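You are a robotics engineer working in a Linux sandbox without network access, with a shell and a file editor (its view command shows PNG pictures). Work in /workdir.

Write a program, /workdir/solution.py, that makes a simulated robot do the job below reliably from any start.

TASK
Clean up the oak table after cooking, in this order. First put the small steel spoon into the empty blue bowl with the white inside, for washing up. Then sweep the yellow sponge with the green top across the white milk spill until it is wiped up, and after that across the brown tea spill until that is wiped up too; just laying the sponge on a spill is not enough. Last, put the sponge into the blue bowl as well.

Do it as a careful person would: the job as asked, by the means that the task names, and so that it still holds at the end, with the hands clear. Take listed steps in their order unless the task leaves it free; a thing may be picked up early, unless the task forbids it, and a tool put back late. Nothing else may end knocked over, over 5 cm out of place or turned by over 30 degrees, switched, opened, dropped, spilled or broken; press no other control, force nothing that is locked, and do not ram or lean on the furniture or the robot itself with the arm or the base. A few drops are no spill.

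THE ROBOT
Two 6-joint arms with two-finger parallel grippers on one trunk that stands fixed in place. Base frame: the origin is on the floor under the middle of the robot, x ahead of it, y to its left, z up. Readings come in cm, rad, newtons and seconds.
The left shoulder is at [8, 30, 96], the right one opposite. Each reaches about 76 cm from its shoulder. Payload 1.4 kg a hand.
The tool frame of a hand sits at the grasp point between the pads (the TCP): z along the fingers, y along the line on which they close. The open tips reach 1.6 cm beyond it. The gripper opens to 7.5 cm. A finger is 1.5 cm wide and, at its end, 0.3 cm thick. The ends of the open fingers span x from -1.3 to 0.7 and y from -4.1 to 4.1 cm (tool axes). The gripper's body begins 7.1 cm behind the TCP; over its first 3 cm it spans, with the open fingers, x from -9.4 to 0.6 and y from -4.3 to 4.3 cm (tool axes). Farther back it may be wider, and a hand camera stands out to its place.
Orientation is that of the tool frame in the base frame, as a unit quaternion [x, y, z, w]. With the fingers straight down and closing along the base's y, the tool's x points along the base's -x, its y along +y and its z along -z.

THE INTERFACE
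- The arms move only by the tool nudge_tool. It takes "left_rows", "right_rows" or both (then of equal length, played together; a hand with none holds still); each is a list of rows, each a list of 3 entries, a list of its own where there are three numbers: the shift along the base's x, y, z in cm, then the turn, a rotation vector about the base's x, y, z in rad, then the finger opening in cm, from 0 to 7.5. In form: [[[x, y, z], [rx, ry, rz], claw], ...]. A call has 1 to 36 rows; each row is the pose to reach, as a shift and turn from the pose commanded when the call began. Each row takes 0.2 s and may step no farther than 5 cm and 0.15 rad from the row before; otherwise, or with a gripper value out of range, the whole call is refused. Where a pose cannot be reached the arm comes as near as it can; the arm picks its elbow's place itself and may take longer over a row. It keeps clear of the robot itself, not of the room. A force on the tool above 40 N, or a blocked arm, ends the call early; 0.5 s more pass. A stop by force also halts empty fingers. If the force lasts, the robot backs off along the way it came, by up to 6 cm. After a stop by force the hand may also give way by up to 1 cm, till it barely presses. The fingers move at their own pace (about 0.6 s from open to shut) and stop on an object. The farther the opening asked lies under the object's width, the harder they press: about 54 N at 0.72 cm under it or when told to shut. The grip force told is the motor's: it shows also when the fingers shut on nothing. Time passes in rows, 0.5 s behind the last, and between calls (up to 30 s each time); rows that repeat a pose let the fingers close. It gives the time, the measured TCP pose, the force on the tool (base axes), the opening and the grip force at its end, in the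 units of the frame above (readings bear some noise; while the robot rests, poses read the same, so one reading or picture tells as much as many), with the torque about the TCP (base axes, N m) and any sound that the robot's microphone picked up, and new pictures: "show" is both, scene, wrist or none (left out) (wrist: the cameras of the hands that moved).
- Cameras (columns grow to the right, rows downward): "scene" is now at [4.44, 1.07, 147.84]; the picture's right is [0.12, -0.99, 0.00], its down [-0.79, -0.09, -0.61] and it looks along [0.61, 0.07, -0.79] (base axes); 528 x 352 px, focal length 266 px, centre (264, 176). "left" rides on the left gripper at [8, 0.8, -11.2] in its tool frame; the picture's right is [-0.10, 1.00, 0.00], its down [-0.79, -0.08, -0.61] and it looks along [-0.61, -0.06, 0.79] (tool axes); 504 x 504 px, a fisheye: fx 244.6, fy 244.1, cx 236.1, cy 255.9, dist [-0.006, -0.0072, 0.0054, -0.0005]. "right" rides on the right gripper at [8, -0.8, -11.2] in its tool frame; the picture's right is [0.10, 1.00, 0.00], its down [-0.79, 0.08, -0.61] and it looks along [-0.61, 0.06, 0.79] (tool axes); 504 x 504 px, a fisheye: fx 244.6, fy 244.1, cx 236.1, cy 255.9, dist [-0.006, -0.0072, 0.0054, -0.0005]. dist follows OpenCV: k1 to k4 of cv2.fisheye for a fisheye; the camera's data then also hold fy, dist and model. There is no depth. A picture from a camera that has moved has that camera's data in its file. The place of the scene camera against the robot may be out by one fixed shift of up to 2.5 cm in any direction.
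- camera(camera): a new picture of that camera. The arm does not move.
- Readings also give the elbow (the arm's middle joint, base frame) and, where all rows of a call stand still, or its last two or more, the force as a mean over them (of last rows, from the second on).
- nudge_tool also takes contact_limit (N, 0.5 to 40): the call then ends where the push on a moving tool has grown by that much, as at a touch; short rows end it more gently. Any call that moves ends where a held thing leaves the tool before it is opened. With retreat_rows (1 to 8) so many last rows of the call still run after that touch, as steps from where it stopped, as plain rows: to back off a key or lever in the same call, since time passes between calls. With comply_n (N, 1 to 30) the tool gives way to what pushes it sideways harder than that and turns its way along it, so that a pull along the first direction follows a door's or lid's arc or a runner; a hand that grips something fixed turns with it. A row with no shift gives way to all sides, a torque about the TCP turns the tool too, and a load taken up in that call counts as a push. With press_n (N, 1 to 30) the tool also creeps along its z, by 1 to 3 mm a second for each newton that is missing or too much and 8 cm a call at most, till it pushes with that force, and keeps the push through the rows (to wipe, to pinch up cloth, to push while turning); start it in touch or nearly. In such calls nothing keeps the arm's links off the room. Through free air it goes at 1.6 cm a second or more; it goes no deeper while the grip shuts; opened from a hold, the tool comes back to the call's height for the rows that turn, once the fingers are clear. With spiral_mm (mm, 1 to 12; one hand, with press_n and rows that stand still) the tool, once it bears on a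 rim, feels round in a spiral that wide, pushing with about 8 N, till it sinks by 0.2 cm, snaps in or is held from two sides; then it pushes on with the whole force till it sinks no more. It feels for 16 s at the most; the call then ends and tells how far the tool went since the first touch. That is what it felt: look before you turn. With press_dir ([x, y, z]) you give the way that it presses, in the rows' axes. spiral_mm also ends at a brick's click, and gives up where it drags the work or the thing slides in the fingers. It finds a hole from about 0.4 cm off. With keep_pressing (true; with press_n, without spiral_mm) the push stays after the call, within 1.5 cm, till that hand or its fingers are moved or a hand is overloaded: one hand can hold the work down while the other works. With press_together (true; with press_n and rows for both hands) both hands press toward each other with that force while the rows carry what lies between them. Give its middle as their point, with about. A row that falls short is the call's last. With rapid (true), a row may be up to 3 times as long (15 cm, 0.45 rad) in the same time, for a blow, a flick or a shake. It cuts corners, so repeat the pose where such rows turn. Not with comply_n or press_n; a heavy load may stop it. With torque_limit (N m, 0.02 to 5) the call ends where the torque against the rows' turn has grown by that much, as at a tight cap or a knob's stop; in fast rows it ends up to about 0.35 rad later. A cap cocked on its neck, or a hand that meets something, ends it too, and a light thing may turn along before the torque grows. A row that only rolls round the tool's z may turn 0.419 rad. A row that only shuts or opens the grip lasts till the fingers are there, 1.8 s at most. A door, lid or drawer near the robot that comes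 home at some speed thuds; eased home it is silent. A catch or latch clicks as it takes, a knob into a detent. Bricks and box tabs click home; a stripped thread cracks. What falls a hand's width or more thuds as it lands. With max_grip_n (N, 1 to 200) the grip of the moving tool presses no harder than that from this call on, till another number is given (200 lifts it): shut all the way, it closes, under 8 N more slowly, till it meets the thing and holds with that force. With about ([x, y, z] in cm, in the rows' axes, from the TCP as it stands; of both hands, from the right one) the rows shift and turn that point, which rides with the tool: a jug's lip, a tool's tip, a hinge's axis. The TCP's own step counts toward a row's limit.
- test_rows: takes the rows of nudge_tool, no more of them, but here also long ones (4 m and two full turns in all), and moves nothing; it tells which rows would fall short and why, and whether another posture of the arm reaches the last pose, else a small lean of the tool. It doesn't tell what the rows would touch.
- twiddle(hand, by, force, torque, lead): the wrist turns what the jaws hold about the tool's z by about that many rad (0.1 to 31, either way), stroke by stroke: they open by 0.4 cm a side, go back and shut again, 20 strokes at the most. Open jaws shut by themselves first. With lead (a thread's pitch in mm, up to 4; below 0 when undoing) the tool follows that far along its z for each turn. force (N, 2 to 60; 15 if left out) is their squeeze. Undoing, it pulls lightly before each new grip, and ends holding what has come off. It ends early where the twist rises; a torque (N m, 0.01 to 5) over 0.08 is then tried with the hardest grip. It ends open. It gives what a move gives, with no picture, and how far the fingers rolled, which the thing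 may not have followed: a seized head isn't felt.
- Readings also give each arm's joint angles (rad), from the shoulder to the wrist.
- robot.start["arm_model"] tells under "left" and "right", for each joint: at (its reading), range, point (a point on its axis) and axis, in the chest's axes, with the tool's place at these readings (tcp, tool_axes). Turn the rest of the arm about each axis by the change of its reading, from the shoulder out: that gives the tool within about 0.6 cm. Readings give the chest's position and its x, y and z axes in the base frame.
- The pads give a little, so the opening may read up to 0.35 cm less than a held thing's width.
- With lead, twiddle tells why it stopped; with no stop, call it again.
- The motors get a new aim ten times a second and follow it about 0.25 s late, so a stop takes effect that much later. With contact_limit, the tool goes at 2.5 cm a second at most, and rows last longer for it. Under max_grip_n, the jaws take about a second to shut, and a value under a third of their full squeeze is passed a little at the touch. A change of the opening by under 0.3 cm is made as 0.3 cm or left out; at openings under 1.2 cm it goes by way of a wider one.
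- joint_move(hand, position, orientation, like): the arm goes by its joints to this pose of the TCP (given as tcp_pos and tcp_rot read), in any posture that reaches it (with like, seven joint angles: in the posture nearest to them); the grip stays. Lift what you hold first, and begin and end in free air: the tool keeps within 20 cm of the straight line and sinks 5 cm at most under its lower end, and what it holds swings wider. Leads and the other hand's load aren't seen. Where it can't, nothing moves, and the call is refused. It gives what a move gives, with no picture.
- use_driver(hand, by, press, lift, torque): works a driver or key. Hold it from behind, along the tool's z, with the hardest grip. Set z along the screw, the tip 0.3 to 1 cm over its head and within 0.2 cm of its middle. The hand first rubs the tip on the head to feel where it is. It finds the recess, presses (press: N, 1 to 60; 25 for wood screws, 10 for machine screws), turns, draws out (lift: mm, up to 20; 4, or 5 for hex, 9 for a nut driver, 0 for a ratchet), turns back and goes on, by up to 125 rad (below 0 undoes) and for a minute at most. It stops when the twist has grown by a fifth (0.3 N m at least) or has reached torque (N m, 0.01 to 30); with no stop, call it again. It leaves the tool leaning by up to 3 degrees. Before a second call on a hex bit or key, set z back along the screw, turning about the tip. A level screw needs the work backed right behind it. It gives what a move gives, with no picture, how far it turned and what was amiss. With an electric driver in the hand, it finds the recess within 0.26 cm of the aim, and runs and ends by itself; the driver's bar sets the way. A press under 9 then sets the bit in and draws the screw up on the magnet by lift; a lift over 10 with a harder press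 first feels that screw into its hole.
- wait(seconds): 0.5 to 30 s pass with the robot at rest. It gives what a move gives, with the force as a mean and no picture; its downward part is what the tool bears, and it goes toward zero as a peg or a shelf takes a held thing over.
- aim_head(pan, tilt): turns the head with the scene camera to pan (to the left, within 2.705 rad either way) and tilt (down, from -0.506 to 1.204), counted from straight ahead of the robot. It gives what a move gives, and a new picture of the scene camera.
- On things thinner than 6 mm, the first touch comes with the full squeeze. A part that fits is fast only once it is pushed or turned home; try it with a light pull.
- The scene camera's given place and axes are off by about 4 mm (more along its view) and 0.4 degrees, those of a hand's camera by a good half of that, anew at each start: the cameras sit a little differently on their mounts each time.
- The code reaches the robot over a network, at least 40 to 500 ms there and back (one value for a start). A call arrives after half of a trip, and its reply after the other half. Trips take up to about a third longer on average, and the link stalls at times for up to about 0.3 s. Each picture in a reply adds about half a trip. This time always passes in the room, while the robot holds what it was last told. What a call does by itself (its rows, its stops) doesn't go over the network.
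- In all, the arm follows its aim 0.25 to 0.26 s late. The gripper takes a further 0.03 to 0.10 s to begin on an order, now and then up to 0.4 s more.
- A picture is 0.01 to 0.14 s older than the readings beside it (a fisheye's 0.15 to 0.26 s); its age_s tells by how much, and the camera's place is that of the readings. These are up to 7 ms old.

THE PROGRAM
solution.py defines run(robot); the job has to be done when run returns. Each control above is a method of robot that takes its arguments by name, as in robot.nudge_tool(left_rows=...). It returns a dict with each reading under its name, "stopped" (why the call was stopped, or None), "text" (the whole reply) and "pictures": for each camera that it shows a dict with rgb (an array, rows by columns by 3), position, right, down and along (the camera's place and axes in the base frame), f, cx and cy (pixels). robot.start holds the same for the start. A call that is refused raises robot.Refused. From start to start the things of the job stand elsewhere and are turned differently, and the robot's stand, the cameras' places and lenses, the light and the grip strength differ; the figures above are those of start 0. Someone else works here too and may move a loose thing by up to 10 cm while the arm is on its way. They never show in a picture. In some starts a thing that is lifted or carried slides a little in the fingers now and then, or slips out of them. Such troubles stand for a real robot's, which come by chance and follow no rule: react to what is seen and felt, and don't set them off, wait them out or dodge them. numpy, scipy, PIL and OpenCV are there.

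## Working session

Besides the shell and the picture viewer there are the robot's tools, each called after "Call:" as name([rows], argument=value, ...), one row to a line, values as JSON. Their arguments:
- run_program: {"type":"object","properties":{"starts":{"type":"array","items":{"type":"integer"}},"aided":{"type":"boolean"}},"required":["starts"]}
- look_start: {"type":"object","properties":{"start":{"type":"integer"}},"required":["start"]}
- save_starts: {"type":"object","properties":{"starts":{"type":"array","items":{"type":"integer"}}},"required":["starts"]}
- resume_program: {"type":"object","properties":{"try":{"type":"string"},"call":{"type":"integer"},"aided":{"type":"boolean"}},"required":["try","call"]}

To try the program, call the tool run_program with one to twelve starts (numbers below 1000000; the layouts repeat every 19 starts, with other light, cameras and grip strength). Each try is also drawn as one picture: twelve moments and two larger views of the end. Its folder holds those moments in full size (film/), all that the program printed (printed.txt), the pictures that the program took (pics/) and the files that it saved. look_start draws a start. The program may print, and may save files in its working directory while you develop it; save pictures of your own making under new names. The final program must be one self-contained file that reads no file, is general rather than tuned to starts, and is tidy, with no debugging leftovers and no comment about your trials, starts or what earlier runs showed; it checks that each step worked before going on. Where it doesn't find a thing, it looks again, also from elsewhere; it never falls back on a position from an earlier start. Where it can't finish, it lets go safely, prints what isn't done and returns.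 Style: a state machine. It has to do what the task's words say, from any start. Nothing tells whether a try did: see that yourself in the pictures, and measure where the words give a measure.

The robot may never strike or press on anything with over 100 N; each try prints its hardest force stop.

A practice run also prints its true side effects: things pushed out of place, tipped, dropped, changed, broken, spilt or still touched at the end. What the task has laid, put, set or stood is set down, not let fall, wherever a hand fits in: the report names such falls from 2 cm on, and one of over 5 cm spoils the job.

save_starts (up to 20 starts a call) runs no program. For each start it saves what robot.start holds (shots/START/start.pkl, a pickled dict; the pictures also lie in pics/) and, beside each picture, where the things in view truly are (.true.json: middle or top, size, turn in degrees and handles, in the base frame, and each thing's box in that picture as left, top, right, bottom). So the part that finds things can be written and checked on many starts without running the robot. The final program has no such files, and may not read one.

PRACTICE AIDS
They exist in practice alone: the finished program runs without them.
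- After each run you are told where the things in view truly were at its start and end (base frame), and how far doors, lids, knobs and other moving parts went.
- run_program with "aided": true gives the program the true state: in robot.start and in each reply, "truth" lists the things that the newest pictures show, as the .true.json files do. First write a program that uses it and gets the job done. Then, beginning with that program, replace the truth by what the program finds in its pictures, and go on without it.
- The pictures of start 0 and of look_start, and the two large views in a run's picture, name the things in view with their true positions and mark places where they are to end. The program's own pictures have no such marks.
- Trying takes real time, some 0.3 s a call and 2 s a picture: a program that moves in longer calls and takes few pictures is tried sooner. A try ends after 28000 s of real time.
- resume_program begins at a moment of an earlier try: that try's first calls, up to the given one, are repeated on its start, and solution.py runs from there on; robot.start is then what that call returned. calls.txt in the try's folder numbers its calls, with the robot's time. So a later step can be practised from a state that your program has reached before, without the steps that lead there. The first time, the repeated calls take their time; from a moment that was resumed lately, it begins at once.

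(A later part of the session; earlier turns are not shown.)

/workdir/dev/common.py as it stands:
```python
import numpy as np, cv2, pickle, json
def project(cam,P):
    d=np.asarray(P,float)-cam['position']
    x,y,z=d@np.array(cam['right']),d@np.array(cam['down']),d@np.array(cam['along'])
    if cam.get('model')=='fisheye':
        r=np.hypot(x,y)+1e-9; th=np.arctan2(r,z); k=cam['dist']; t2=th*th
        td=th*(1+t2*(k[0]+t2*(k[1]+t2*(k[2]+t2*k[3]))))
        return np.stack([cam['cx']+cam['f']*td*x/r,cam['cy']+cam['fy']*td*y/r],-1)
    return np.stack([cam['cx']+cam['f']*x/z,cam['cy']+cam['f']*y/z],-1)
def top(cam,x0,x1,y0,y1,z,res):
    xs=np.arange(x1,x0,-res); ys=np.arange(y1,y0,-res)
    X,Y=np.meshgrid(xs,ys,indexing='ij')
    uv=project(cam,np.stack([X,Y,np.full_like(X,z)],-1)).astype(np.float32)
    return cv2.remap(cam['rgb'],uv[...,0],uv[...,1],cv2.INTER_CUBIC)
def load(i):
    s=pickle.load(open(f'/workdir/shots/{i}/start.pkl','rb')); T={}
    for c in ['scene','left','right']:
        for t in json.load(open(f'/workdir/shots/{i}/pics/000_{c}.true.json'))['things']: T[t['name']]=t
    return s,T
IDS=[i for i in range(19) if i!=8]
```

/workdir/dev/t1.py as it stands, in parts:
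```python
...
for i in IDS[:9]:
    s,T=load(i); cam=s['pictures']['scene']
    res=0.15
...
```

View /tmp/a.png

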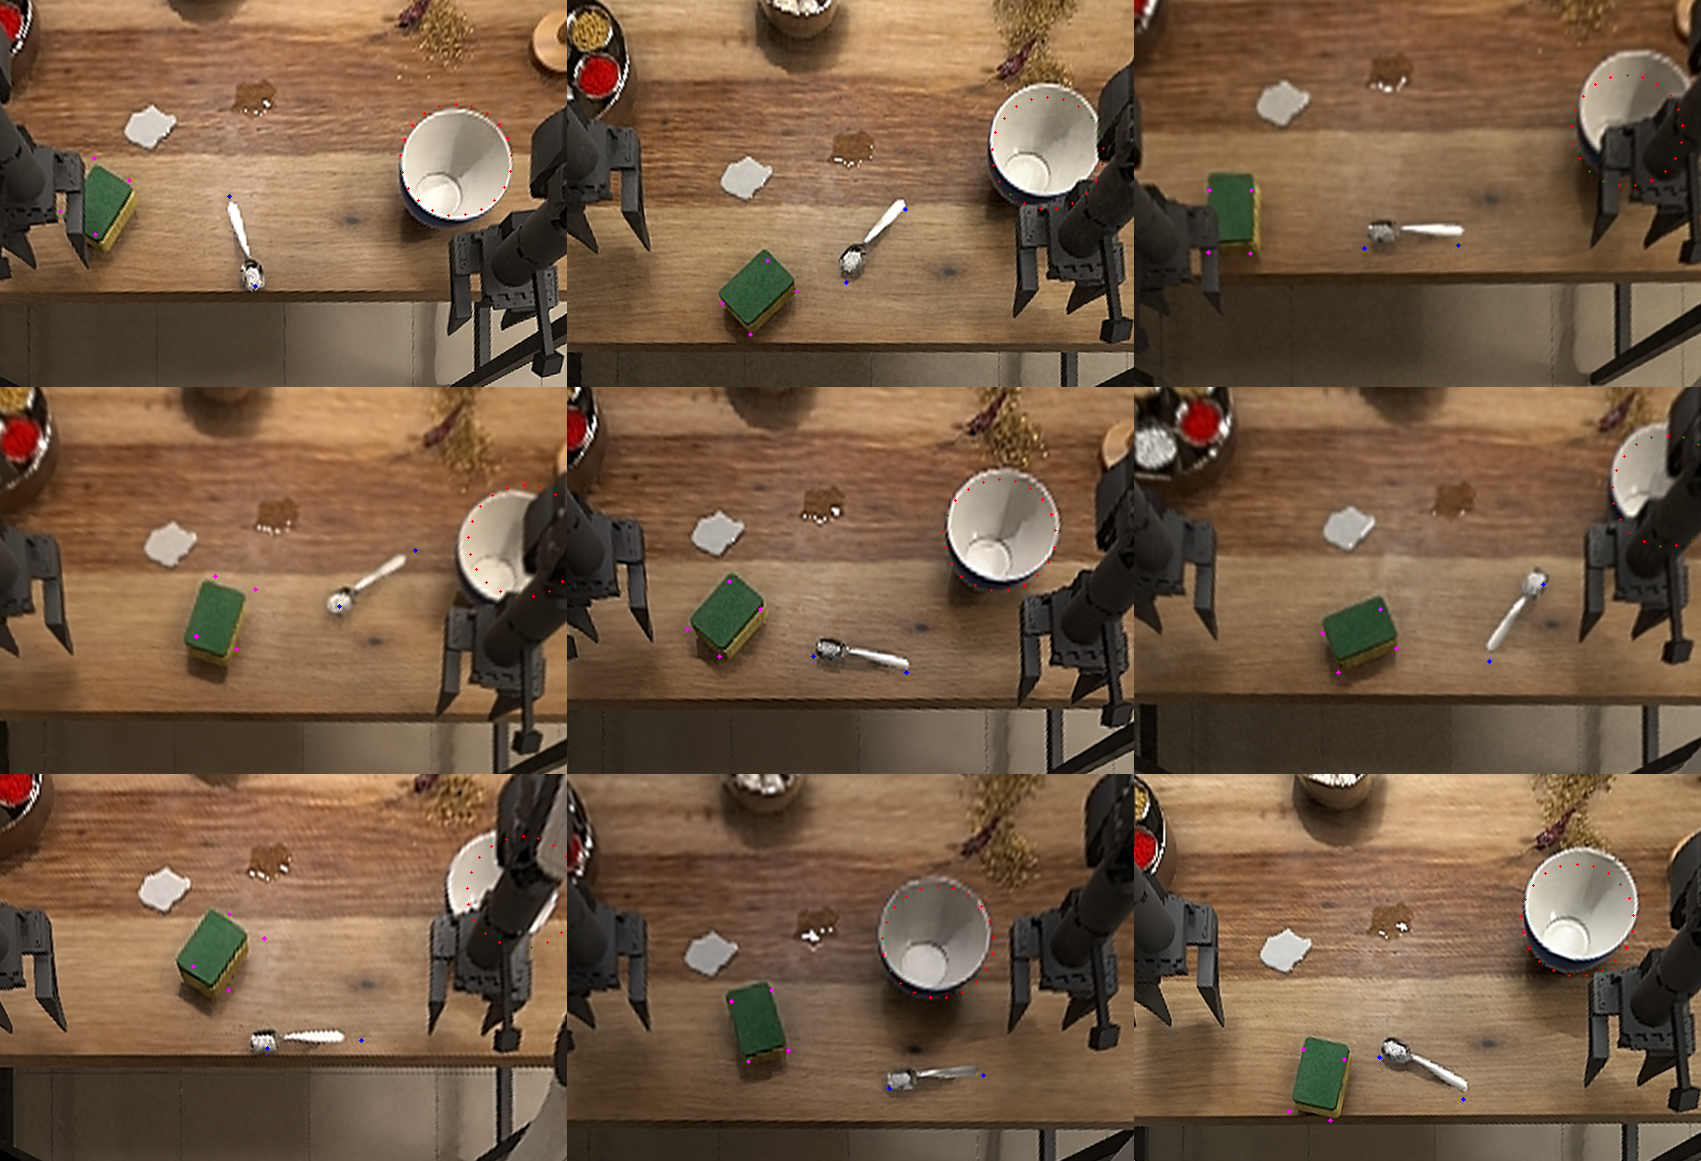

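```bash
cd /workdir/dev; cat > kin.py <<'E'
import numpy as np
from scipy.spatial.transform import Rotation as Rot
def rotm(v):
    v=np.asarray(v,float); a=np.linalg.norm(v)
    if a<1e-12: return np.eye(3)
    k=v/a; K=np.array([[0,-k[2],k[1]],[k[2],0,-k[0]],[-k[1],k[0],0]])
    return np.eye(3)+np.sin(a)*K+(1-np.cos(a))*K@K
def rotv(R): return Rot.from_matrix(R).as_rotvec()
def tool_rot(heading,lean):
    return rotm([0,0,heading])@rotm([0,-lean,0])@np.diag([-1.,1,-1])
class Kin:
    def __init__(s,start,side):
        m=start['arm_model'][side]; c=np.array(start['chest position'])
        use=[i for i,r in enumerate(m['range']) if r[1]>r[0]]
        s.use=use
        s.at=np.array(m['at'])[use]; s.lo,s.hi=np.array(m['range'])[use].T
        s.pt=np.array(m['point'])[use]+c; s.ax=np.array(m['axis'])[use]; s.ax/=np.linalg.norm(s.ax,axis=1)[:,None]
        s.tcp=np.array(m['tcp'])+c; s.R0=Rot.from_matrix(np.array(m['tool_axes']).T).as_matrix()
    def fk(s,q):
        R=np.eye(3); t=np.zeros(3); P=[];A=[]
        for p,a,d in zip(s.pt,s.ax,q-s.at):
            P.append(R@p+t); A.append(R@a)
            Rj=rotm(a*d); t=t+R@(p-Rj@p); R=R@Rj
        return R@s.tcp+t,R@s.R0,np.array(P),np.array(A)
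    def ik(s,p,R,q=None,it=60):
        q=s.at.copy() if q is None else q.copy()
        lo=s.lo.copy(); lo[2]=0.3
        for _ in range(it):
            x,Rx,P,A=s.fk(q); e=np.r_[p-x,20*rotv(R@Rx.T)]
            if np.linalg.norm(e)<0.02: return q
            J=np.vstack([np.cross(A,x-P).T,20*A.T])
            d=np.linalg.solve(J.T@J+0.5*np.eye(6),J.T@e); d*=min(1,0.4/np.abs(d).max())
            q=np.clip(q+d,lo,s.hi)
        return None
E
cat > t2.py <<'E'
from common import *; from kin import *
s,T=load(0); K=Kin(s,'left')
for lean in [-30,-15,0,15,30,40,45,50,55]:
    out=[]
    for h in [0,30,60,90,120,150]:
        R=tool_rot(np.radians(h),np.radians(lean)); ok=[]
        q=None
        for r in np.arange(20,76,1.):
            q2=K.ik(np.array([6+r,30,87.]),R,q)
            if q2 is not None and q2[2]>0.7 and min((q2-K.lo).min(),(K.hi-q2).min())>0.1: ok.append(r)
            if q2 is not None: q=q2
        out.append(f'{ok[0]:.0f}-{ok[-1]:.0f}' if ok else '  -  ')
    print(lean,out)
E
python3 t2.py
```

```text
-30 ['20-26', '20-28', '20-36', '20-48', '20-57', '  -  ']
-15 ['20-36', '20-38', '20-42', '20-49', '20-54', '  -  ']
0 ['20-45', '20-46', '20-47', '20-49', '20-30', '  -  ']
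15 ['20-51', '20-51', '20-50', '20-49', '  -  ', '  -  ']
30 ['20-58', '20-57', '20-53', '20-49', '  -  ', '  -  ']
40 ['20-62', '20-61', '20-55', '24-47', '  -  ', '  -  ']
45 ['20-64', '20-62', '20-57', '30-46', '  -  ', '  -  ']
50 ['23-66', '20-64', '20-58', '38-45', '  -  ', '  -  ']
55 ['27-68', '20-66', '20-59', '  -  ', '  -  ', '  -  ']
```

```bash
cd /workdir/dev; cat > explib.py <<'E'
import pickle, time
LOG=[]
class Bot:
    def __init__(s,robot):
        s.robot=robot; s.r=robot.start; s.truth={}; s.note(robot.start,'start')
    def note(s,r,tag):
        s.r={**s.r,**r}; LOG.append((tag,r))
        for t in r.get('truth',[]) or []: s.truth[t['name']]=t
    def pose(s,h): return np.array(s.r[h+'_tcp_pos']),Rot.from_quat(s.r[h+'_tcp_rot']).as_matrix()
    def rows(s,h,p,R,op,step=2.5,n=None,hold=1):
        p0,R0=s.pose(h); d=np.array(p)-p0; w=rotv(R@R0.T)
        n=n or int(max(1,np.ceil(np.linalg.norm(d)/step),np.ceil(np.linalg.norm(w)/0.12)))
        return [[(d*k/n).tolist(),(w*k/n).tolist(),op] for k in list(range(1,n+1))+[n]*hold]
    def go(s,h,p,R,op=7.5,tag='',step=2.5,hold=1,**kw):
        r=s.robot.nudge_tool(**{h+'_rows':s.rows(h,p,R,op,step,hold=hold)},**kw); s.note(r,tag)
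        q,Q=s.pose(h)
        print(tag,h,'t',r['time_s'],'pos',q,'err',(q-p).round(2),np.degrees(rotv(Q@R.T)).round(1),'F',r[h+'_ft_force'],'op',r[h+'_opening'],r[h+'_finger_force'],r['stopped'])
        return r
    def save(s): pickle.dump(LOG,open('log.pkl','wb'))
E
cat > exp1.py <<'E'
def run(robot):
    b=Bot(robot); T=b.truth
    try:
        for h,sg in(('left',1),('right',-1)):
            p,R=b.pose(h); b.go(h,p+[0,0,12],R,tag='up')
            b.go(h,[28,sg*45,103],tool_rot(sg*0.5,0),tag='park')
        b.note(robot.aim_head(pan=0,tilt=0.95),'scene')
        sp=T['steel spice spoon']; hp=np.array(sp['handles'][0]); yaw=np.radians(sp['yaw'])
        az=np.arctan2(hp[1]+30,hp[0]-6); yaw=az+(yaw-az+np.pi/2)%np.pi-np.pi/2
        for z,lean in((99,20),(93,20),(89,20)):
            b.go('right',[hp[0],hp[1],z],tool_rot(yaw,np.radians(lean)),tag='spoon',show='wrist')
        b.go('right',[hp[0],hp[1],102],tool_rot(yaw,np.radians(20)),tag='up')
        c=np.array(T['cereal bowl']['centre'])
        b.go('right',[c[0],c[1],102],tool_rot(0,np.radians(10)),tag='bowl',show='both')
        b.go('right',[28,-45,103],tool_rot(-.5,0),tag='park')
        g=T['sponge']; c=np.array(g['centre']); k=np.array(g['corners'])[:,:2]
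        e=max([k[1]-k[0],k[2]-k[1]],key=np.linalg.norm); yaw=np.arctan2(e[1],e[0])
        az=np.arctan2(c[1]-30,c[0]-6); yaw=az+(yaw-az+np.pi/2)%np.pi-np.pi/2
        for z,lean in((100,10),(93,10),(93,45),(100,45)):
            b.go('left',[c[0],c[1],z],tool_rot(yaw,np.radians(lean)),tag='sponge',show='both')
        m=np.array(T['round steel masala box']['centre']); tea=m+[-10,-42.3,0]
        az=np.arctan2(tea[1]-30,tea[0]-6); u=np.array([np.cos(az),np.sin(az),0])
        p=tea-3*u
        b.go('left',[p[0],p[1],95],tool_rot(az,np.radians(45)),tag='tea',show='both')
        b.go('left',[p[0],p[1],89],tool_rot(az,np.radians(45)),tag='tea',show='both')
        p=tea-12*u
        b.go('left',[p[0],p[1],92],tool_rot(az,np.radians(25)),tag='pre',op=1.0)
        b.go('left',[p[0],p[1],88],tool_rot(az,np.radians(25)),tag='pre',op=1.0)
        r=b.go('left',[p[0],p[1],84],tool_rot(az,np.radians(25)),tag='touch',op=1.0,step=0.5,contact_limit=6,show='both')
        print(r['text'])
        b.go('left',[p[0],p[1],95],tool_rot(az,np.radians(25)),tag='up',op=1.0)
    finally: b.save()
E
cat kin.py explib.py exp1.py > ../solution.py
```

```text
(no output)
```

Call:
run_program(starts=[0,4], aided=true)

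```text
start 0: the program ran to its end; ended at 43 s after 21 calls; force stops 0; side effects: sponge was laid on the spill, not wiped over it; picture: runs/002_start0/film.png
truly, at the start (base frame, cm): steel spice spoon middle [43.5, 3.7, 85.6], turned 16.0 degrees; cereal bowl middle [50.5, -25.2, 88.4], turned -78.0 degrees; sponge middle [48.3, 24.6, 86.6]; salt cup middle [70.6, 45.2, 86.8], turned -90.0 degrees; red chilli powder cup middle [74.0, 38.3, 86.8], turned -90.0 degrees; round steel masala box middle [76.1, 44.3, 86.7], turned -90.0 degrees; turmeric cup middle [74.8, 51.1, 86.8], turned -90.0 degrees; coriander powder cup middle [80.7, 39.6, 86.8], turned -90.0 degrees; dry mango powder cup middle [80.6, 47.0, 86.8], turned -90.0 degrees; wooden tikki presser middle [73.0, -43.5, 90.8], turned -90.0 degrees
truly, at the end (base frame, cm): steel spice spoon middle [43.5, 3.7, 85.6], turned 16.0 degrees; cereal bowl middle [50.5, -25.2, 88.4], turned -78.0 degrees; sponge middle [48.3, 24.6, 86.6]; boiled round knobbed arbi middle [87.5, 9.2, 88.4]; leaf-shaped steel bowl middle [88.0, 9.8, 87.6], turned -90.0 degrees; boiled pear-shaped arbi middle [89.1, 6.8, 86.7]; red chilli powder cup middle [74.0, 38.3, 86.8], turned -90.0 degrees; boiled oval cream arbi middle [90.3, 13.4, 87.1]; long dried red chilli middle [78.9, -21.5, 85.5], turned -90.0 degrees; salt cup middle [70.6, 45.2, 86.8], turned -90.0 degrees; coriander powder cup middle [80.7, 39.6, 86.8], turned -90.0 degrees; round steel masala box middle [76.1, 44.3, 86.7], turned -90.0 degrees
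19.68  99.12] err [-0.97  5.52 -2.88] [-0.4 -0.9  3.1] F [3.1, 0.4, 0.9] op 7.5 0.1 None
park right t 24.6 pos [ 27.97 -45.14 103.01] err [-0.03 -0.14  0.01] [ 0.1 -0.5 -0.1] F [3.9, -1.3, 0.9] op 7.5 0.1 None
sponge left t 27.7 pos [ 48.98  24.66 100.43] err [0.68 0.06 0.43] [-0.1 -2.1  0.3] F [3.1, -0.3, 1.3] op 7.5 0.1 None
sponge left t 29.1 pos [47.45 24.69 92.4 ] err [-0.85  0.09 -0.6 ] [0.4 3.  0.1] F [2.0, -0.6, 1.1] op 7.5 0.0 None
sponge left t 31.2 pos [48.37 24.31 93.1 ] err [ 0.07 -0.29  0.1 ] [ 0.3 -0.3 -0.4] F [2.8, -0.6, 0.6] op 7.5 0.0 None
sponge left t 32.6 pos [48.23 24.58 99.57] err [-0.07 -0.02 -0.43] [-0.  -0.2  0.1] F [1.2, -0.6, -1.2] op 7.5 0.1 None
tea left t 35.6 pos [63.55  3.36 96.89] err [0.17 0.09 1.89] [-1.1 -1.9 -0.3] F [-14.7, 6.5, -4.3] op 7.5 0.1 None
tea left t 37.3 pos [63.37  3.4  87.73] err [-0.01  0.13 -1.27] [0.7 1.3 0.2] F [-2.1, 2.7, 0.5] op 7.5 0.1 None
pre left t 38.9 pos [55.09  7.03 91.33] err [-0.13 -0.04 -0.67] [0.3 0.9 0. ] F [-5.0, 2.6, -2.2] op 0.94 0.1 None
pre left t 40.0 pos [55.1   7.05 87.92] err [-0.12 -0.02 -0.08] [-0.   0.2  0.1] F [7.6, -3.6, 0.8] op 0.94 0.0 None
touch left t 41.1 pos [55.26  6.96 87.52] err [ 0.04 -0.11  3.52] [-0.2 -0.2 -0. ] F [6.1, -2.5, 0.3] op 0.94 0.1 stopped in row 3 (left hand): the force on the tool changed by as much as was asked; the commanded pose now lies on the row's line, as far along as the tool got
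time_s: 41.1
left_tcp_pos: [55.26, 6.96, 87.52]
left_tcp_rot: [0.211, 0.953, -0.048, 0.213]
left_ft_force: [6.1, -2.5, 0.3]
left_ft_torque: [0.02, 0.02, -0.02]
left_opening: 0.94
left_finger_force: 0.1
left_joint angles: [0.438, 0.915, 0.0, 0.935, 0.852, 1.571, 0.003]
left_elbow: [26.79, 20.3, 112.09]
right_tcp_pos: [27.96, -45.15, 103.03]
right_tcp_rot: [0.248, 0.969, 0.002, 0.004]
right_ft_force: [-0.2, -0.9, 0.6]
right_ft_torque: [-0.02, -0.04, -0.02]
right_opening: 7.5
right_finger_force: 0.0
right_joint angles: [-0.592, 0.159, 0.0, 1.452, 1.524, 1.566, -0.091]
right_elbow: [11.1, -33.37, 122.08]
left joints allow a turn about the tool's z of: [2.094, -2.094]
chest position: [0.01, 0.0, 96.0]
chest axes: [[1.0, 0.0, 0.0], [0.0, 1.0, 0.0], [0.0, 0.0, 1.0]]
head pan, tilt: [-0.002, 0.948]
stopped in row 3 (left hand): the force on the tool changed by as much as was asked; the commanded pose now lies on the row's line, as far along as the tool got
up left t 42.6 pos [55.16  7.13 95.23] err [-0.06  0.06  0.23] [-0.4 -0.7  0.1] F [-12.3, 4.4, -3.4] op 0.94 0.2 None

start 4: the program ran to its end; ended at 51 s after 21 calls; force stops 0; side effects: sponge was laid on the spill, not wiped over it; picture: runs/002_start4/film.png
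truly, at the start (base frame, cm): steel spice spoon middle [38.1, -3.8, 85.6], turned -100.0 degrees; cereal bowl middle [51.9, -22.2, 88.4], turned -80.0 degrees; sponge middle [43.1, 15.6, 86.6]; salt cup middle [65.6, 45.2, 86.8], turned -90.0 degrees; red chilli powder cup middle [69.0, 38.3, 86.8], turned -90.0 degrees; round steel masala box middle [71.1, 44.3, 86.7], turned -90.0 degrees; turmeric cup middle [69.8, 51.1, 86.8], turned -90.0 degrees; coriander powder cup middle [75.7, 39.6, 86.8], turned -90.0 degrees; wooden tikki presser middle [68.0, -43.5, 90.8], turned -90.0 degrees; dry mango powder cup middle [75.6, 47.0, 86.8], turned -90.0 degrees; long dried red chilli middle [73.9, -21.5, 85.5], turned -90.0 degrees
truly, at the end (base frame, cm): steel spice spoon middle [38.1, -3.8, 85.6], turned -100.0 degrees; cereal bowl middle [51.9, -22.2, 88.4], turned -80.0 degrees; sponge middle [43.1, 15.6, 86.6]; boiled round knobbed arbi middle [82.5, 9.2, 88.4]; leaf-shaped steel bowl middle [83.0, 9.8, 87.6], turned -90.0 degrees; boiled long tapered arbi middle [84.6, 11.0, 86.5]; boiled oval cream arbi middle [85.3, 13.4, 87.1]; red chilli powder cup middle [69.0, 38.3, 86.8], turned -90.0 degrees; long dried red chilli middle [73.9, -21.5, 85.5], turned -90.0 degrees; wooden tikki presser middle [68.0, -43.5, 90.8], turned -90.0 degrees; coriander powder cup middle [75.7, 39.6, 86.8], turned -90.0 degrees; round steel masala box middle [71.1, 44.3, 86.7], turned -90.0 degrees
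 err [-2.83  5.32 -0.18] [ 3.4 -6.3 24.4] F [-10.1, -2.7, -7.4] op 7.51 0.0 None
park right t 26.9 pos [ 29.66 -41.61 102.26] err [ 1.66  3.39 -0.74] [1.9 1.  6.2] F [4.0, -1.8, 1.5] op 7.51 0.0 None
sponge left t 30.7 pos [ 42.79  15.48 100.52] err [-0.31 -0.12  0.52] [ 0.  -0.2  0.4] F [-4.3, 1.6, -3.1] op 7.51 0.1 None
sponge left t 32.8 pos [43.23 15.59 92.86] err [ 0.13 -0.01 -0.14] [ 0.3  0.2 -0.3] F [5.0, -2.4, 1.5] op 7.51 0.1 None
sponge left t 35.3 pos [43.03 15.41 92.72] err [-0.07 -0.19 -0.28] [ 0.4  0.1 -0.8] F [3.3, -1.6, 0.8] op 7.51 0.1 None
sponge left t 37.2 pos [43.08 15.47 99.54] err [-0.02 -0.13 -0.46] [-0.2  0.3 -0.2] F [0.0, 0.0, -2.8] op 7.51 0.2 None
tea left t 40.5 pos [58.43  3.83 96.13] err [0.   0.47 1.13] [-0.3 -1.   0.2] F [-11.6, 6.0, -3.0] op 7.51 0.0 None
tea left t 42.3 pos [58.48  3.18 89.29] err [ 0.05 -0.18  0.29] [-0.2 -0.3 -0. ] F [4.1, -2.0, 2.1] op 7.51 0.1 None
pre left t 44.5 pos [50.17  7.61 90.49] err [-0.23  0.17 -1.51] [0.8 1.6 0.3] F [-5.8, 3.2, -2.4] op 1.0 0.1 None
pre left t 46.0 pos [50.61  7.26 88.6 ] err [ 0.21 -0.18  0.6 ] [-0.2 -0.5  0.2] F [3.3, -1.5, 0.1] op 1.0 0.0 None
touch left t 48.6 pos [50.45  7.43 86.24] err [ 0.05 -0.01  2.24] [-0.4 -0.9  0.1] F [-1.5, 0.4, -1.0] op 1.0 0.1 stopped in row 9 (left hand): the force on the tool changed by as much as was asked; the commanded pose now lies on the row's line, as far along as the tool got
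time_s: 48.6
left_tcp_pos: [50.45, 7.43, 86.24]
left_tcp_rot: [0.226, 0.948, -0.052, 0.219]
left_ft_force: [-1.5, 0.4, -1.0]
left_ft_torque: [0.03, 0.01, -0.02]
left_opening: 1.0
left_finger_force: 0.1
left_joint angles: [0.469, 0.695, 0.0, 1.377, 0.614, 1.573, 0.002]
left_elbow: [22.9, 21.4, 116.28]
right_tcp_pos: [29.62, -41.56, 102.26]
right_tcp_rot: [0.195, 0.981, 0.014, -0.014]
right_ft_force: [-0.6, 0.6, 0.6]
right_ft_torque: [-0.02, 0.0, -0.05]
right_opening: 7.51
right_finger_force: 0.1
right_joint angles: [-0.457, 0.176, 0.0, 1.471, 1.529, 1.55, -0.065]
right_elbow: [11.89, -32.88, 122.0]
left joints allow a turn about the tool's z of: [2.094, -2.094]
chest position: [-0.0, 0.0, 95.97]
chest axes: [[1.0, 0.0, 0.0], [0.0, 1.0, 0.0], [0.0, 0.0, 1.0]]
head pan, tilt: [-0.002, 0.951]
stopped in row 9 (left hand): the force on the tool changed by as much as was asked; the commanded pose now lies on the row's line, as far along as the tool got
up left t 50.7 pos [50.34  7.47 93.95] err [-0.06  0.03 -1.05] [ 0.5  1.  -0. ] F [-0.2, -0.4, -2.4] op 1.0 0.1 None
```

```bash
cd /workdir; ls runs/002_start0 runs/002_start0/*/; cat runs/002_start0/printed.txt | head -22; cat runs/002_start4/printed.txt | head -12; head -c 1500 runs/002_start0/calls.txt
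```

```text
runs/002_start0:
calls.txt
film
film.png
log.pkl
pics
printed.txt
solution.py

runs/002_start0/film/:
00_0s.png
01_6s.png
02_9s.png
03_16s.png
04_21s.png
05_28s.png
06_31s.png
07_33s.png
08_36s.png
09_37s.png
10_41s.png
11_43s.png

runs/002_start0/pics/:
000_left.json
000_left.png
000_right.json
000_right.png
000_scene.json
000_scene.png
006_scene.json
006_scene.png
007_right.json
007_right.png
008_right.json
008_right.png
010_right.json
010_right.png
012_right.json
012_right.png
012_scene.json
012_scene.png
014_left.json
014_left.png
014_scene.json
014_scene.png
015_left.json
015_left.png
015_scene.json
015_scene.png
016_left.json
016_left.png
016_scene.json
016_scene.png
017_left.json
017_left.png
017_scene.json
017_scene.png
018_left.json
018_left.png
018_scene.json
018_scene.png
019_left.json
019_left.png
019_scene.json
019_scene.png
022_left.json
022_left.png
022_scene.json
022_scene.png
up left t 1.8 pos [ 39.8   30.22 100.67] err [-0.1   0.04  0.06] [-0.  -0.3  0.1] F [-4.2, -0.3, -2.7] op 7.5 0.1 None
park left t 4.1 pos [ 28.31  45.11 102.7 ] err [ 0.31  0.11 -0.3 ] [ 0.   0.4 -0. ] F [3.1, 1.1, 2.1] op 7.5 0.1 None
up right t 5.9 pos [ 30.38 -30.1  100.06] err [ 0.08 -0.04 -0.38] [0.  0.5 0.1] F [0.6, -1.8, -1.7] op 7.5 0.0 None
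park right t 8.1 pos [ 27.87 -44.88 103.33] err [-0.13  0.12  0.33] [-0.5 -0.7 -0.1] F [-2.0, 1.5, -1.7] op 7.5 0.0 None
spoon right t 14.0 pos [44.03 -0.29 98.68] err [-1.87 -4.69 -0.32] [-0.4  3.4 -4.3] F [5.4, 3.6, 0.8] op 7.5 0.0 None
spoon right t 15.6 pos [46.08  4.51 94.17] err [0.18 0.11 1.17] [ 1.1 -1.5  0.2] F [1.3, -0.1, 1.1] op 7.5 0.1 None
spoon right t 17.0 pos [45.57  4.1  88.57] err [-0.33 -0.3  -0.43] [-0.8  0.6  0.2] F [-10.1, -9.5, -3.4] op 7.5 0.1 None
up right t 18.2 pos [46.26  4.65 93.84] err [ 0.36  0.25 -8.16] [ 0.7 -1.3  0.1] F [-1.2, -0.2, 0.6] op 7.5 0.0 None
bowl right t 20.9 pos [ 49.53 -19.68  99.12] err [-0.97  5.52 -2.88] [-0.4 -0.9  3.1] F [3.1, 0.4, 0.9] op 7.5 0.1 None
park right t 24.6 pos [ 27.97 -45.14 103.01] err [-0.03 -0.14  0.01] [ 0.1 -0.5 -0.1] F [3.9, -1.3, 0.9] op 7.5 0.1 None
sponge left t 27.7 pos [ 48.98  24.66 100.43] err [0.68 0.06 0.43] [-0.1 -2.1  0.3] F [3.1, -0.3, 1.3] op 7.5 0.1 None
sponge left t 29.1 pos [47.45 24.69 92.4 ] err [-0.85  0.09 -0.6 ] [0.4 3.  0.1] F [2.0, -0.6, 1.1] op 7.5 0.0 None
sponge left t 31.2 pos [48.37 24.31 93.1 ] err [ 0.07 -0.29  0.1 ] [ 0.3 -0.3 -0.4] F [2.8, -0.6, 0.6] op 7.5 0.0 None
sponge left t 32.6 pos [48.23 24.58 99.57] err [-0.07 -0.02 -0.43] [-0.  -0.2  0.1] F [1.2, -0.6, -1.2] op 7.5 0.1 None
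tea left t 35.6 pos [63.55  3.36 96.89] err [0.17 0.09 1.89] [-1.1 -1.9 -0.3] F [-14.7, 6.5, -4.3] op 7.5 0.1 None
tea left t 37.3 pos [63.37  3.4  87.73] err [-0.01  0.13 -1.27] [0.7 1.3 0.2] F [-2.1, 2.7, 0.5] op 7.5 0.1 None
pre left t 38.9 pos [55.09  7.03 91.33] err [-0.13 -0.04 -0.67] [0.3 0.9 0. ] F [-5.0, 2.6, -2.2] op 0.94 0.1 None
pre left t 40.0 pos [55.1   7.05 87.92] err [-0.12 -0.02 -0.08] [-0.   0.2  0.1] F [7.6, -3.6, 0.8] op 0.94 0.0 None
touch left t 41.1 pos [55.26  6.96 87.52] err [ 0.04 -0.11  3.52] [-0.2 -0.2 -0. ] F [6.1, -2.5, 0.3] op 0.94 0.1 stopped in row 3 (left hand): the force on the tool changed by as much as was asked; the commanded pose now lies on the row's line, as far along as the tool got
time_s: 41.1
left_tcp_pos: [55.26, 6.96, 87.52]
left_tcp_rot: [0.211, 0.953, -0.048, 0.213]
up left t 1.9 pos [ 39.48  30.28 100.57] err [-0.12 -0.04 -0.25] [0.  0.1 0. ] F [-2.2, 0.3, -0.8] op 7.51 0.1 None
park left t 4.5 pos [ 28.46  45.23 102.91] err [ 0.46  0.23 -0.09] [ 0.3 -0.1  0.4] F [3.0, 1.8, 1.5] op 7.51 0.1 None
up right t 6.5 pos [ 30.73 -30.03  99.95] err [-0.05  0.03 -0.53] [-0.1  0.8 -0.1] F [-0.6, 0.5, -2.4] op 7.51 0.1 None
park right t 8.9 pos [ 27.93 -44.91 103.39] err [-0.07  0.09  0.39] [-0.7 -1.   0.3] F [-3.1, 2.6, -1.7] op 7.51 0.2 None
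spoon right t 14.8 pos [37.73 -6.52 99.3 ] err [ 0.03 -0.22  0.3 ] [-0.4  0.2 -0.5] F [-3.6, -4.1, -2.3] op 7.51 0.2 None
spoon right t 16.6 pos [37.91 -6.22 93.23] err [0.21 0.08 0.23] [ 0.1 -0.2 -0. ] F [0.9, -0.1, 1.3] op 7.51 0.2 None
spoon right t 18.1 pos [37.68 -6.31 89.15] err [-0.02 -0.01  0.15] [ 0.1 -0.4 -0. ] F [0.5, -0.8, 0.8] op 7.51 0.2 None
up right t 20.4 pos [ 37.6   -6.45 101.66] err [-0.1  -0.15 -0.34] [-0.1  0.1  0.1] F [-4.3, -2.8, -2.2] op 7.51 0.1 None
bowl right t 23.0 pos [ 49.07 -16.88 101.82] err [-2.83  5.32 -0.18] [ 3.4 -6.3 24.4] F [-10.1, -2.7, -7.4] op 7.51 0.0 None
park right t 26.9 pos [ 29.66 -41.61 102.26] err [ 1.66  3.39 -0.74] [1.9 1.  6.2] F [4.0, -1.8, 1.5] op 7.51 0.0 None
sponge left t 30.7 pos [ 42.79  15.48 100.52] err [-0.31 -0.12  0.52] [ 0.  -0.2  0.4] F [-4.3, 1.6, -3.1] op 7.51 0.1 None
sponge left t 32.8 pos [43.23 15.59 92.86] err [ 0.13 -0.01 -0.14] [ 0.3  0.2 -0.3] F [5.0, -2.4, 1.5] op 7.51 0.1 None
1 1.8 s nudge_tool
2 4.1 s nudge_tool
3 5.9 s nudge_tool
4 8.1 s nudge_tool
5 9.2 s aim_head
6 14.0 s nudge_tool
7 15.6 s nudge_tool
8 17.0 s nudge_tool
9 18.2 s nudge_tool
10 20.9 s nudge_tool
11 24.6 s nudge_tool
12 27.7 s nudge_tool
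13 29.1 s nudge_tool
14 31.2 s nudge_tool
15 32.6 s nudge_tool
16 35.6 s nudge_tool
17 37.3 s nudge_tool
18 38.9 s nudge_tool
19 40.0 s nudge_tool
20 41.1 s nudge_tool
21 42.6 s nudge_tool
```

View /workdir/runs/002_start0/film.png

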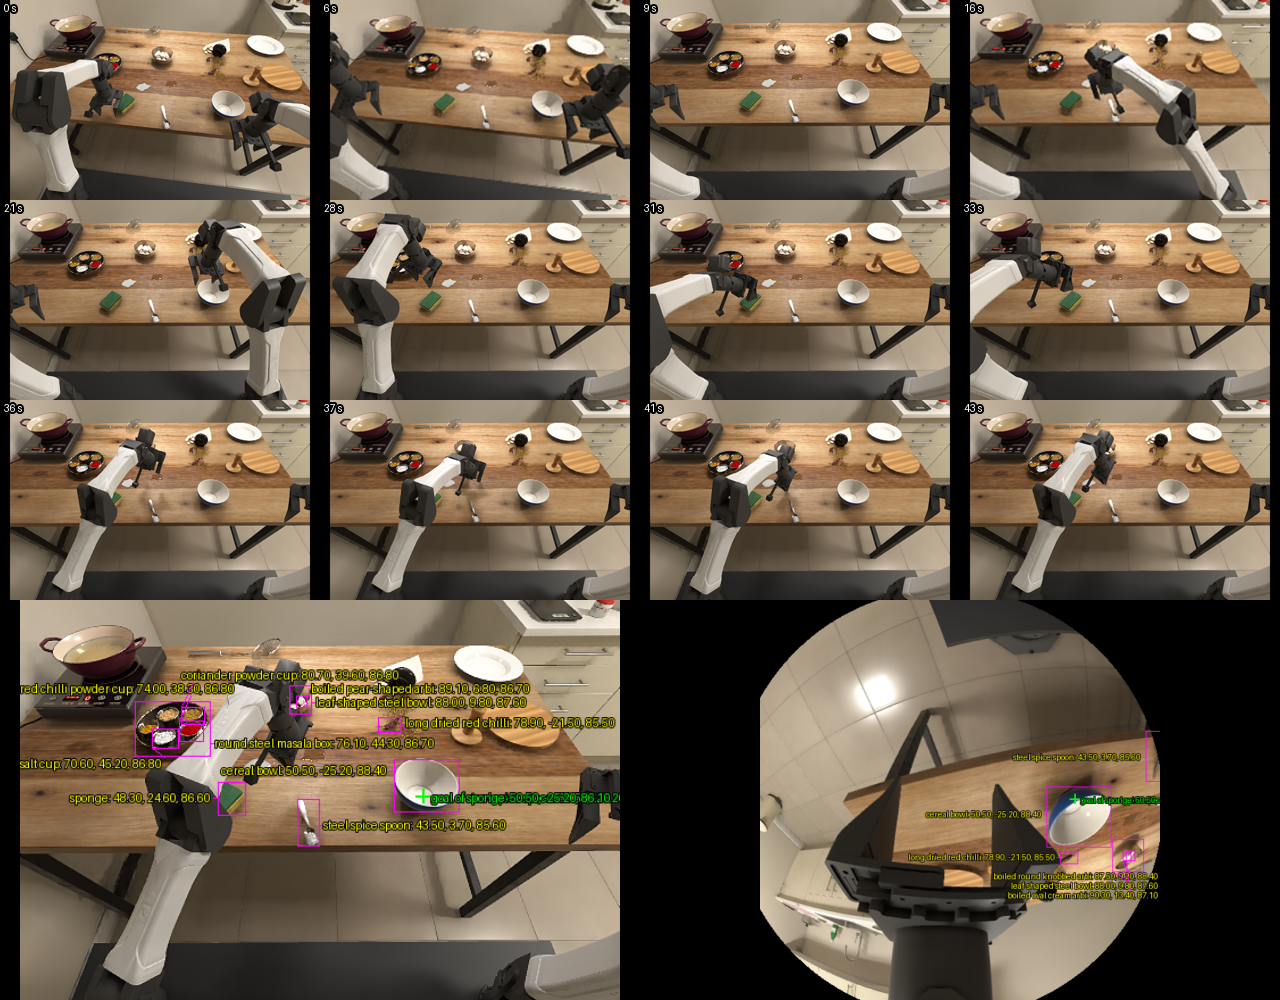

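```bash
cd /workdir; cat > dev/mont.py <<'E'
import sys,glob
from PIL import Image,ImageDraw
fs=[f for a in sys.argv[3:] for f in sorted(glob.glob(a))]
n=int(sys.argv[1]); sc=float(sys.argv[2])
ims=[Image.open(f).convert('RGB') for f in fs]
w=int(max(i.width for i in ims)*sc); h=int(max(i.height for i in ims)*sc)
W=Image.new('RGB',(w*n,h*((len(ims)+n-1)//n)))
for k,(f,i) in enumerate(zip(fs,ims)):
    i=i.resize((int(i.width*sc),int(i.height*sc)),Image.LANCZOS); ImageDraw.Draw(i).text((2,2),'/'.join(f.split('/')[-3:]),fill=(255,255,0))
    W.paste(i,((k%n)*w,(k//n)*h))
W.save('/tmp/a.png')
E
python3 dev/mont.py 4 0.9 'runs/002_start0/pics/00[1-9]_[lr]*.png' 'runs/002_start0/pics/0[12]*_[lr]*.png' runs/002_start4/pics/010_right.png
```

```text
(no output)
```

View /tmp/a.png

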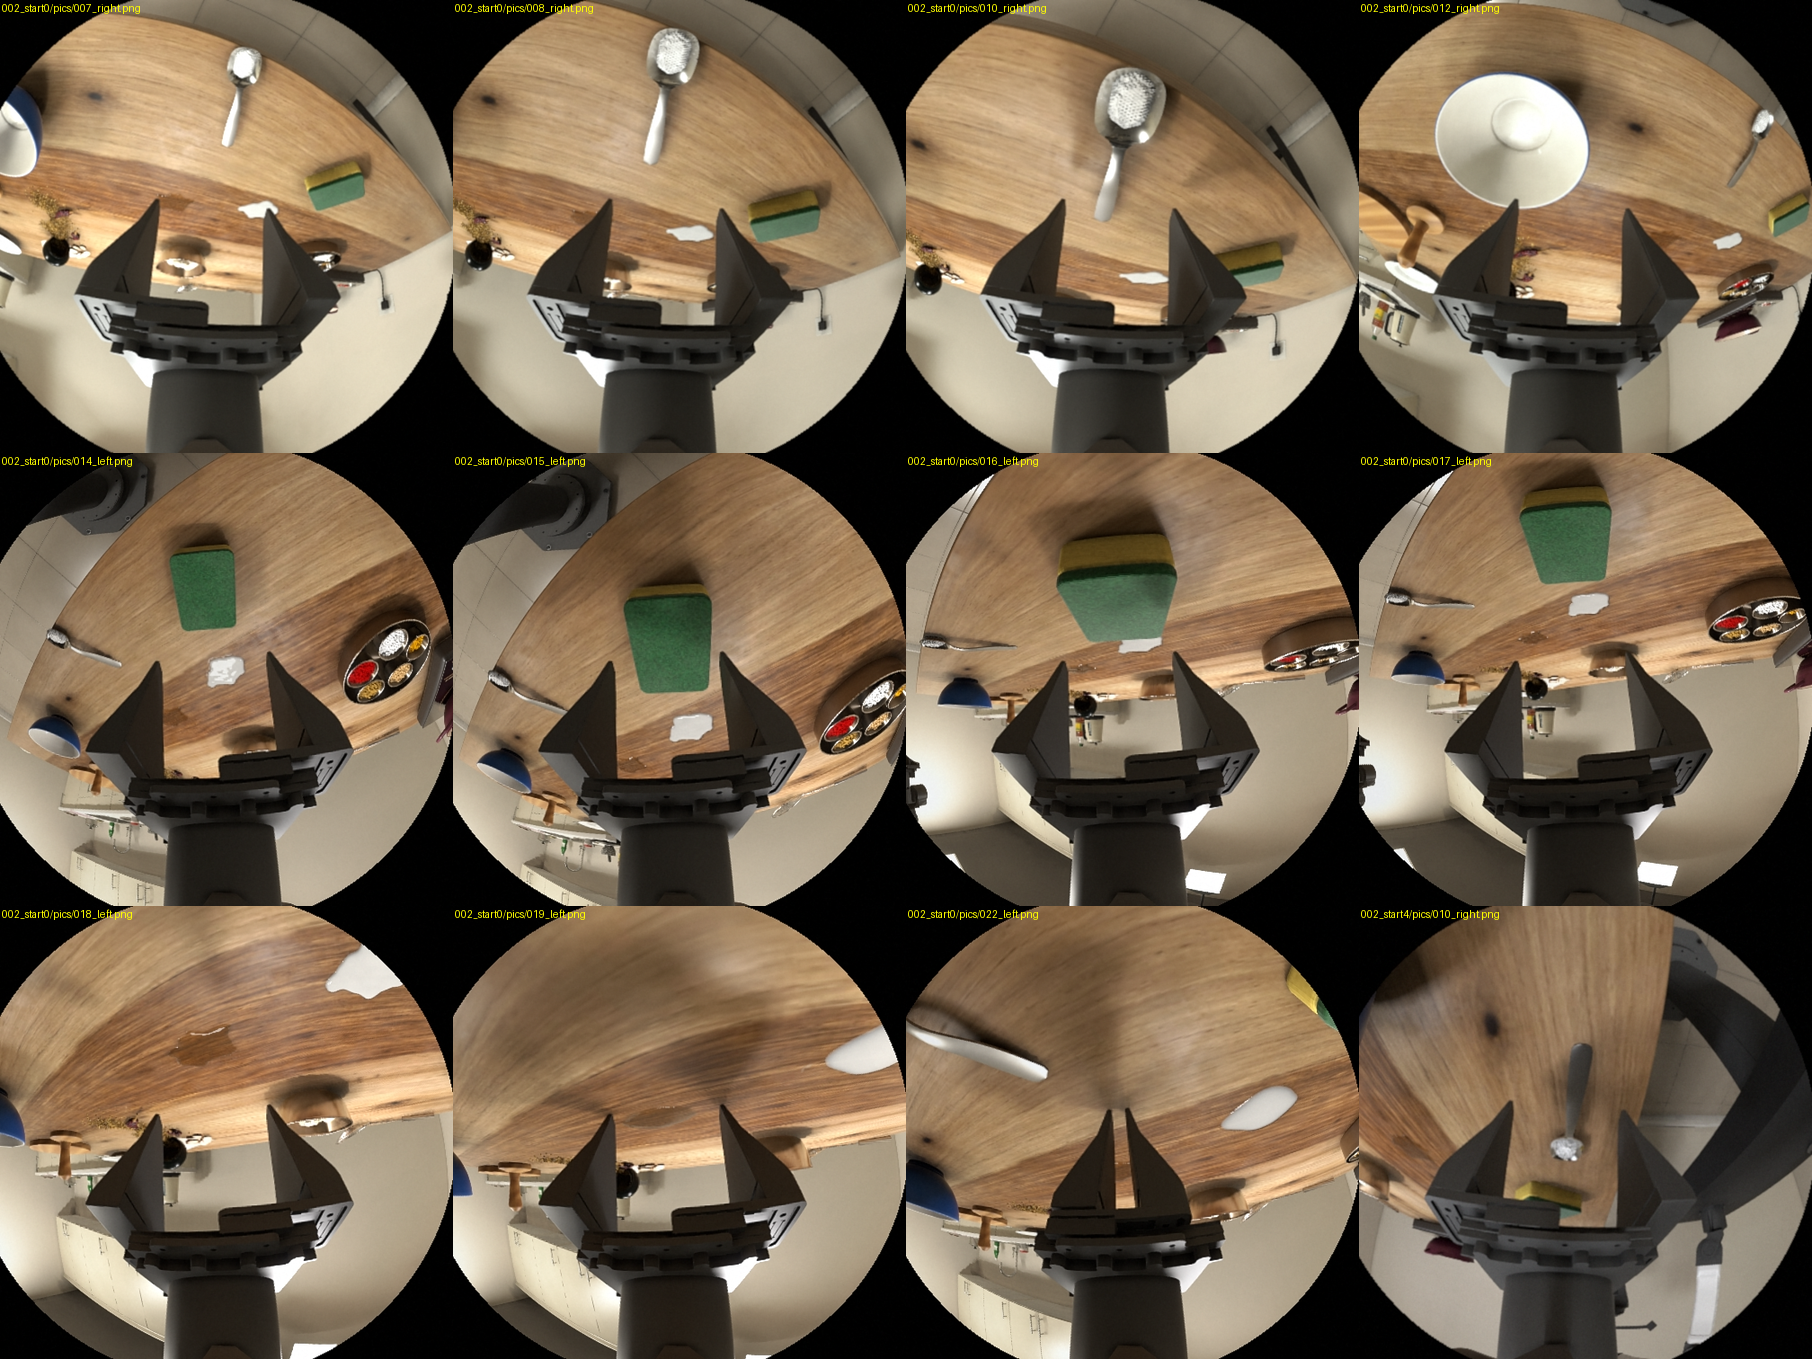

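```bash
cd /workdir/dev; cat > t3.py <<'E'
from common import *
import sys
L=pickle.load(open(sys.argv[1]+'/log.pkl','rb'))
T={t['name']:t for t in L[0][1]['truth']}
tiles=[]
for tag,r in L[1:]:
    for n,cam in r.get('pictures',{}).items():
        if n=='scene' and tag!='scene': continue
        res=0.15
        im=top(cam,25,75,-35,35,85,res).copy()
        def px(P):
            P=np.array(P,float); c=cam['position']; Q=c+(P-c)*(85-c[2])/(P[2]-c[2])
            return (int(round((35-Q[1])/res)),int(round((75-Q[0])/res)))
        for c in T['sponge']['corners']: cv2.circle(im,px([c[0],c[1],88.2]),2,(255,0,255),-1)
        b=T['cereal bowl']['centre']
        if cam['position'][2]>93:
          for a in np.arange(0,6.28,.3): cv2.circle(im,px([b[0]+7.45*np.cos(a),b[1]+7.45*np.sin(a),91.8]),1,(255,0,0),-1)
        sp=T['steel spice spoon']; a=np.radians(sp['yaw'])
        for k in(-7,7): cv2.circle(im,px(np.array(sp['centre'])+k*np.array([np.cos(a),np.sin(a),0])),2,(0,0,255),-1)
        cv2.putText(im,f'{tag} {n} {cam["position"][2]}',(3,15),0,0.5,(255,255,0))
        tiles.append(im)
while len(tiles)%4: tiles.append(tiles[0]*0)
W=np.vstack([np.hstack(tiles[k*4:k*4+4]) for k in range(len(tiles)//4)])
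cv2.imwrite('/tmp/a.png',W[...,::-1])
E
python3 t3.py ../runs/002_start4
```

```text
(no output)
```

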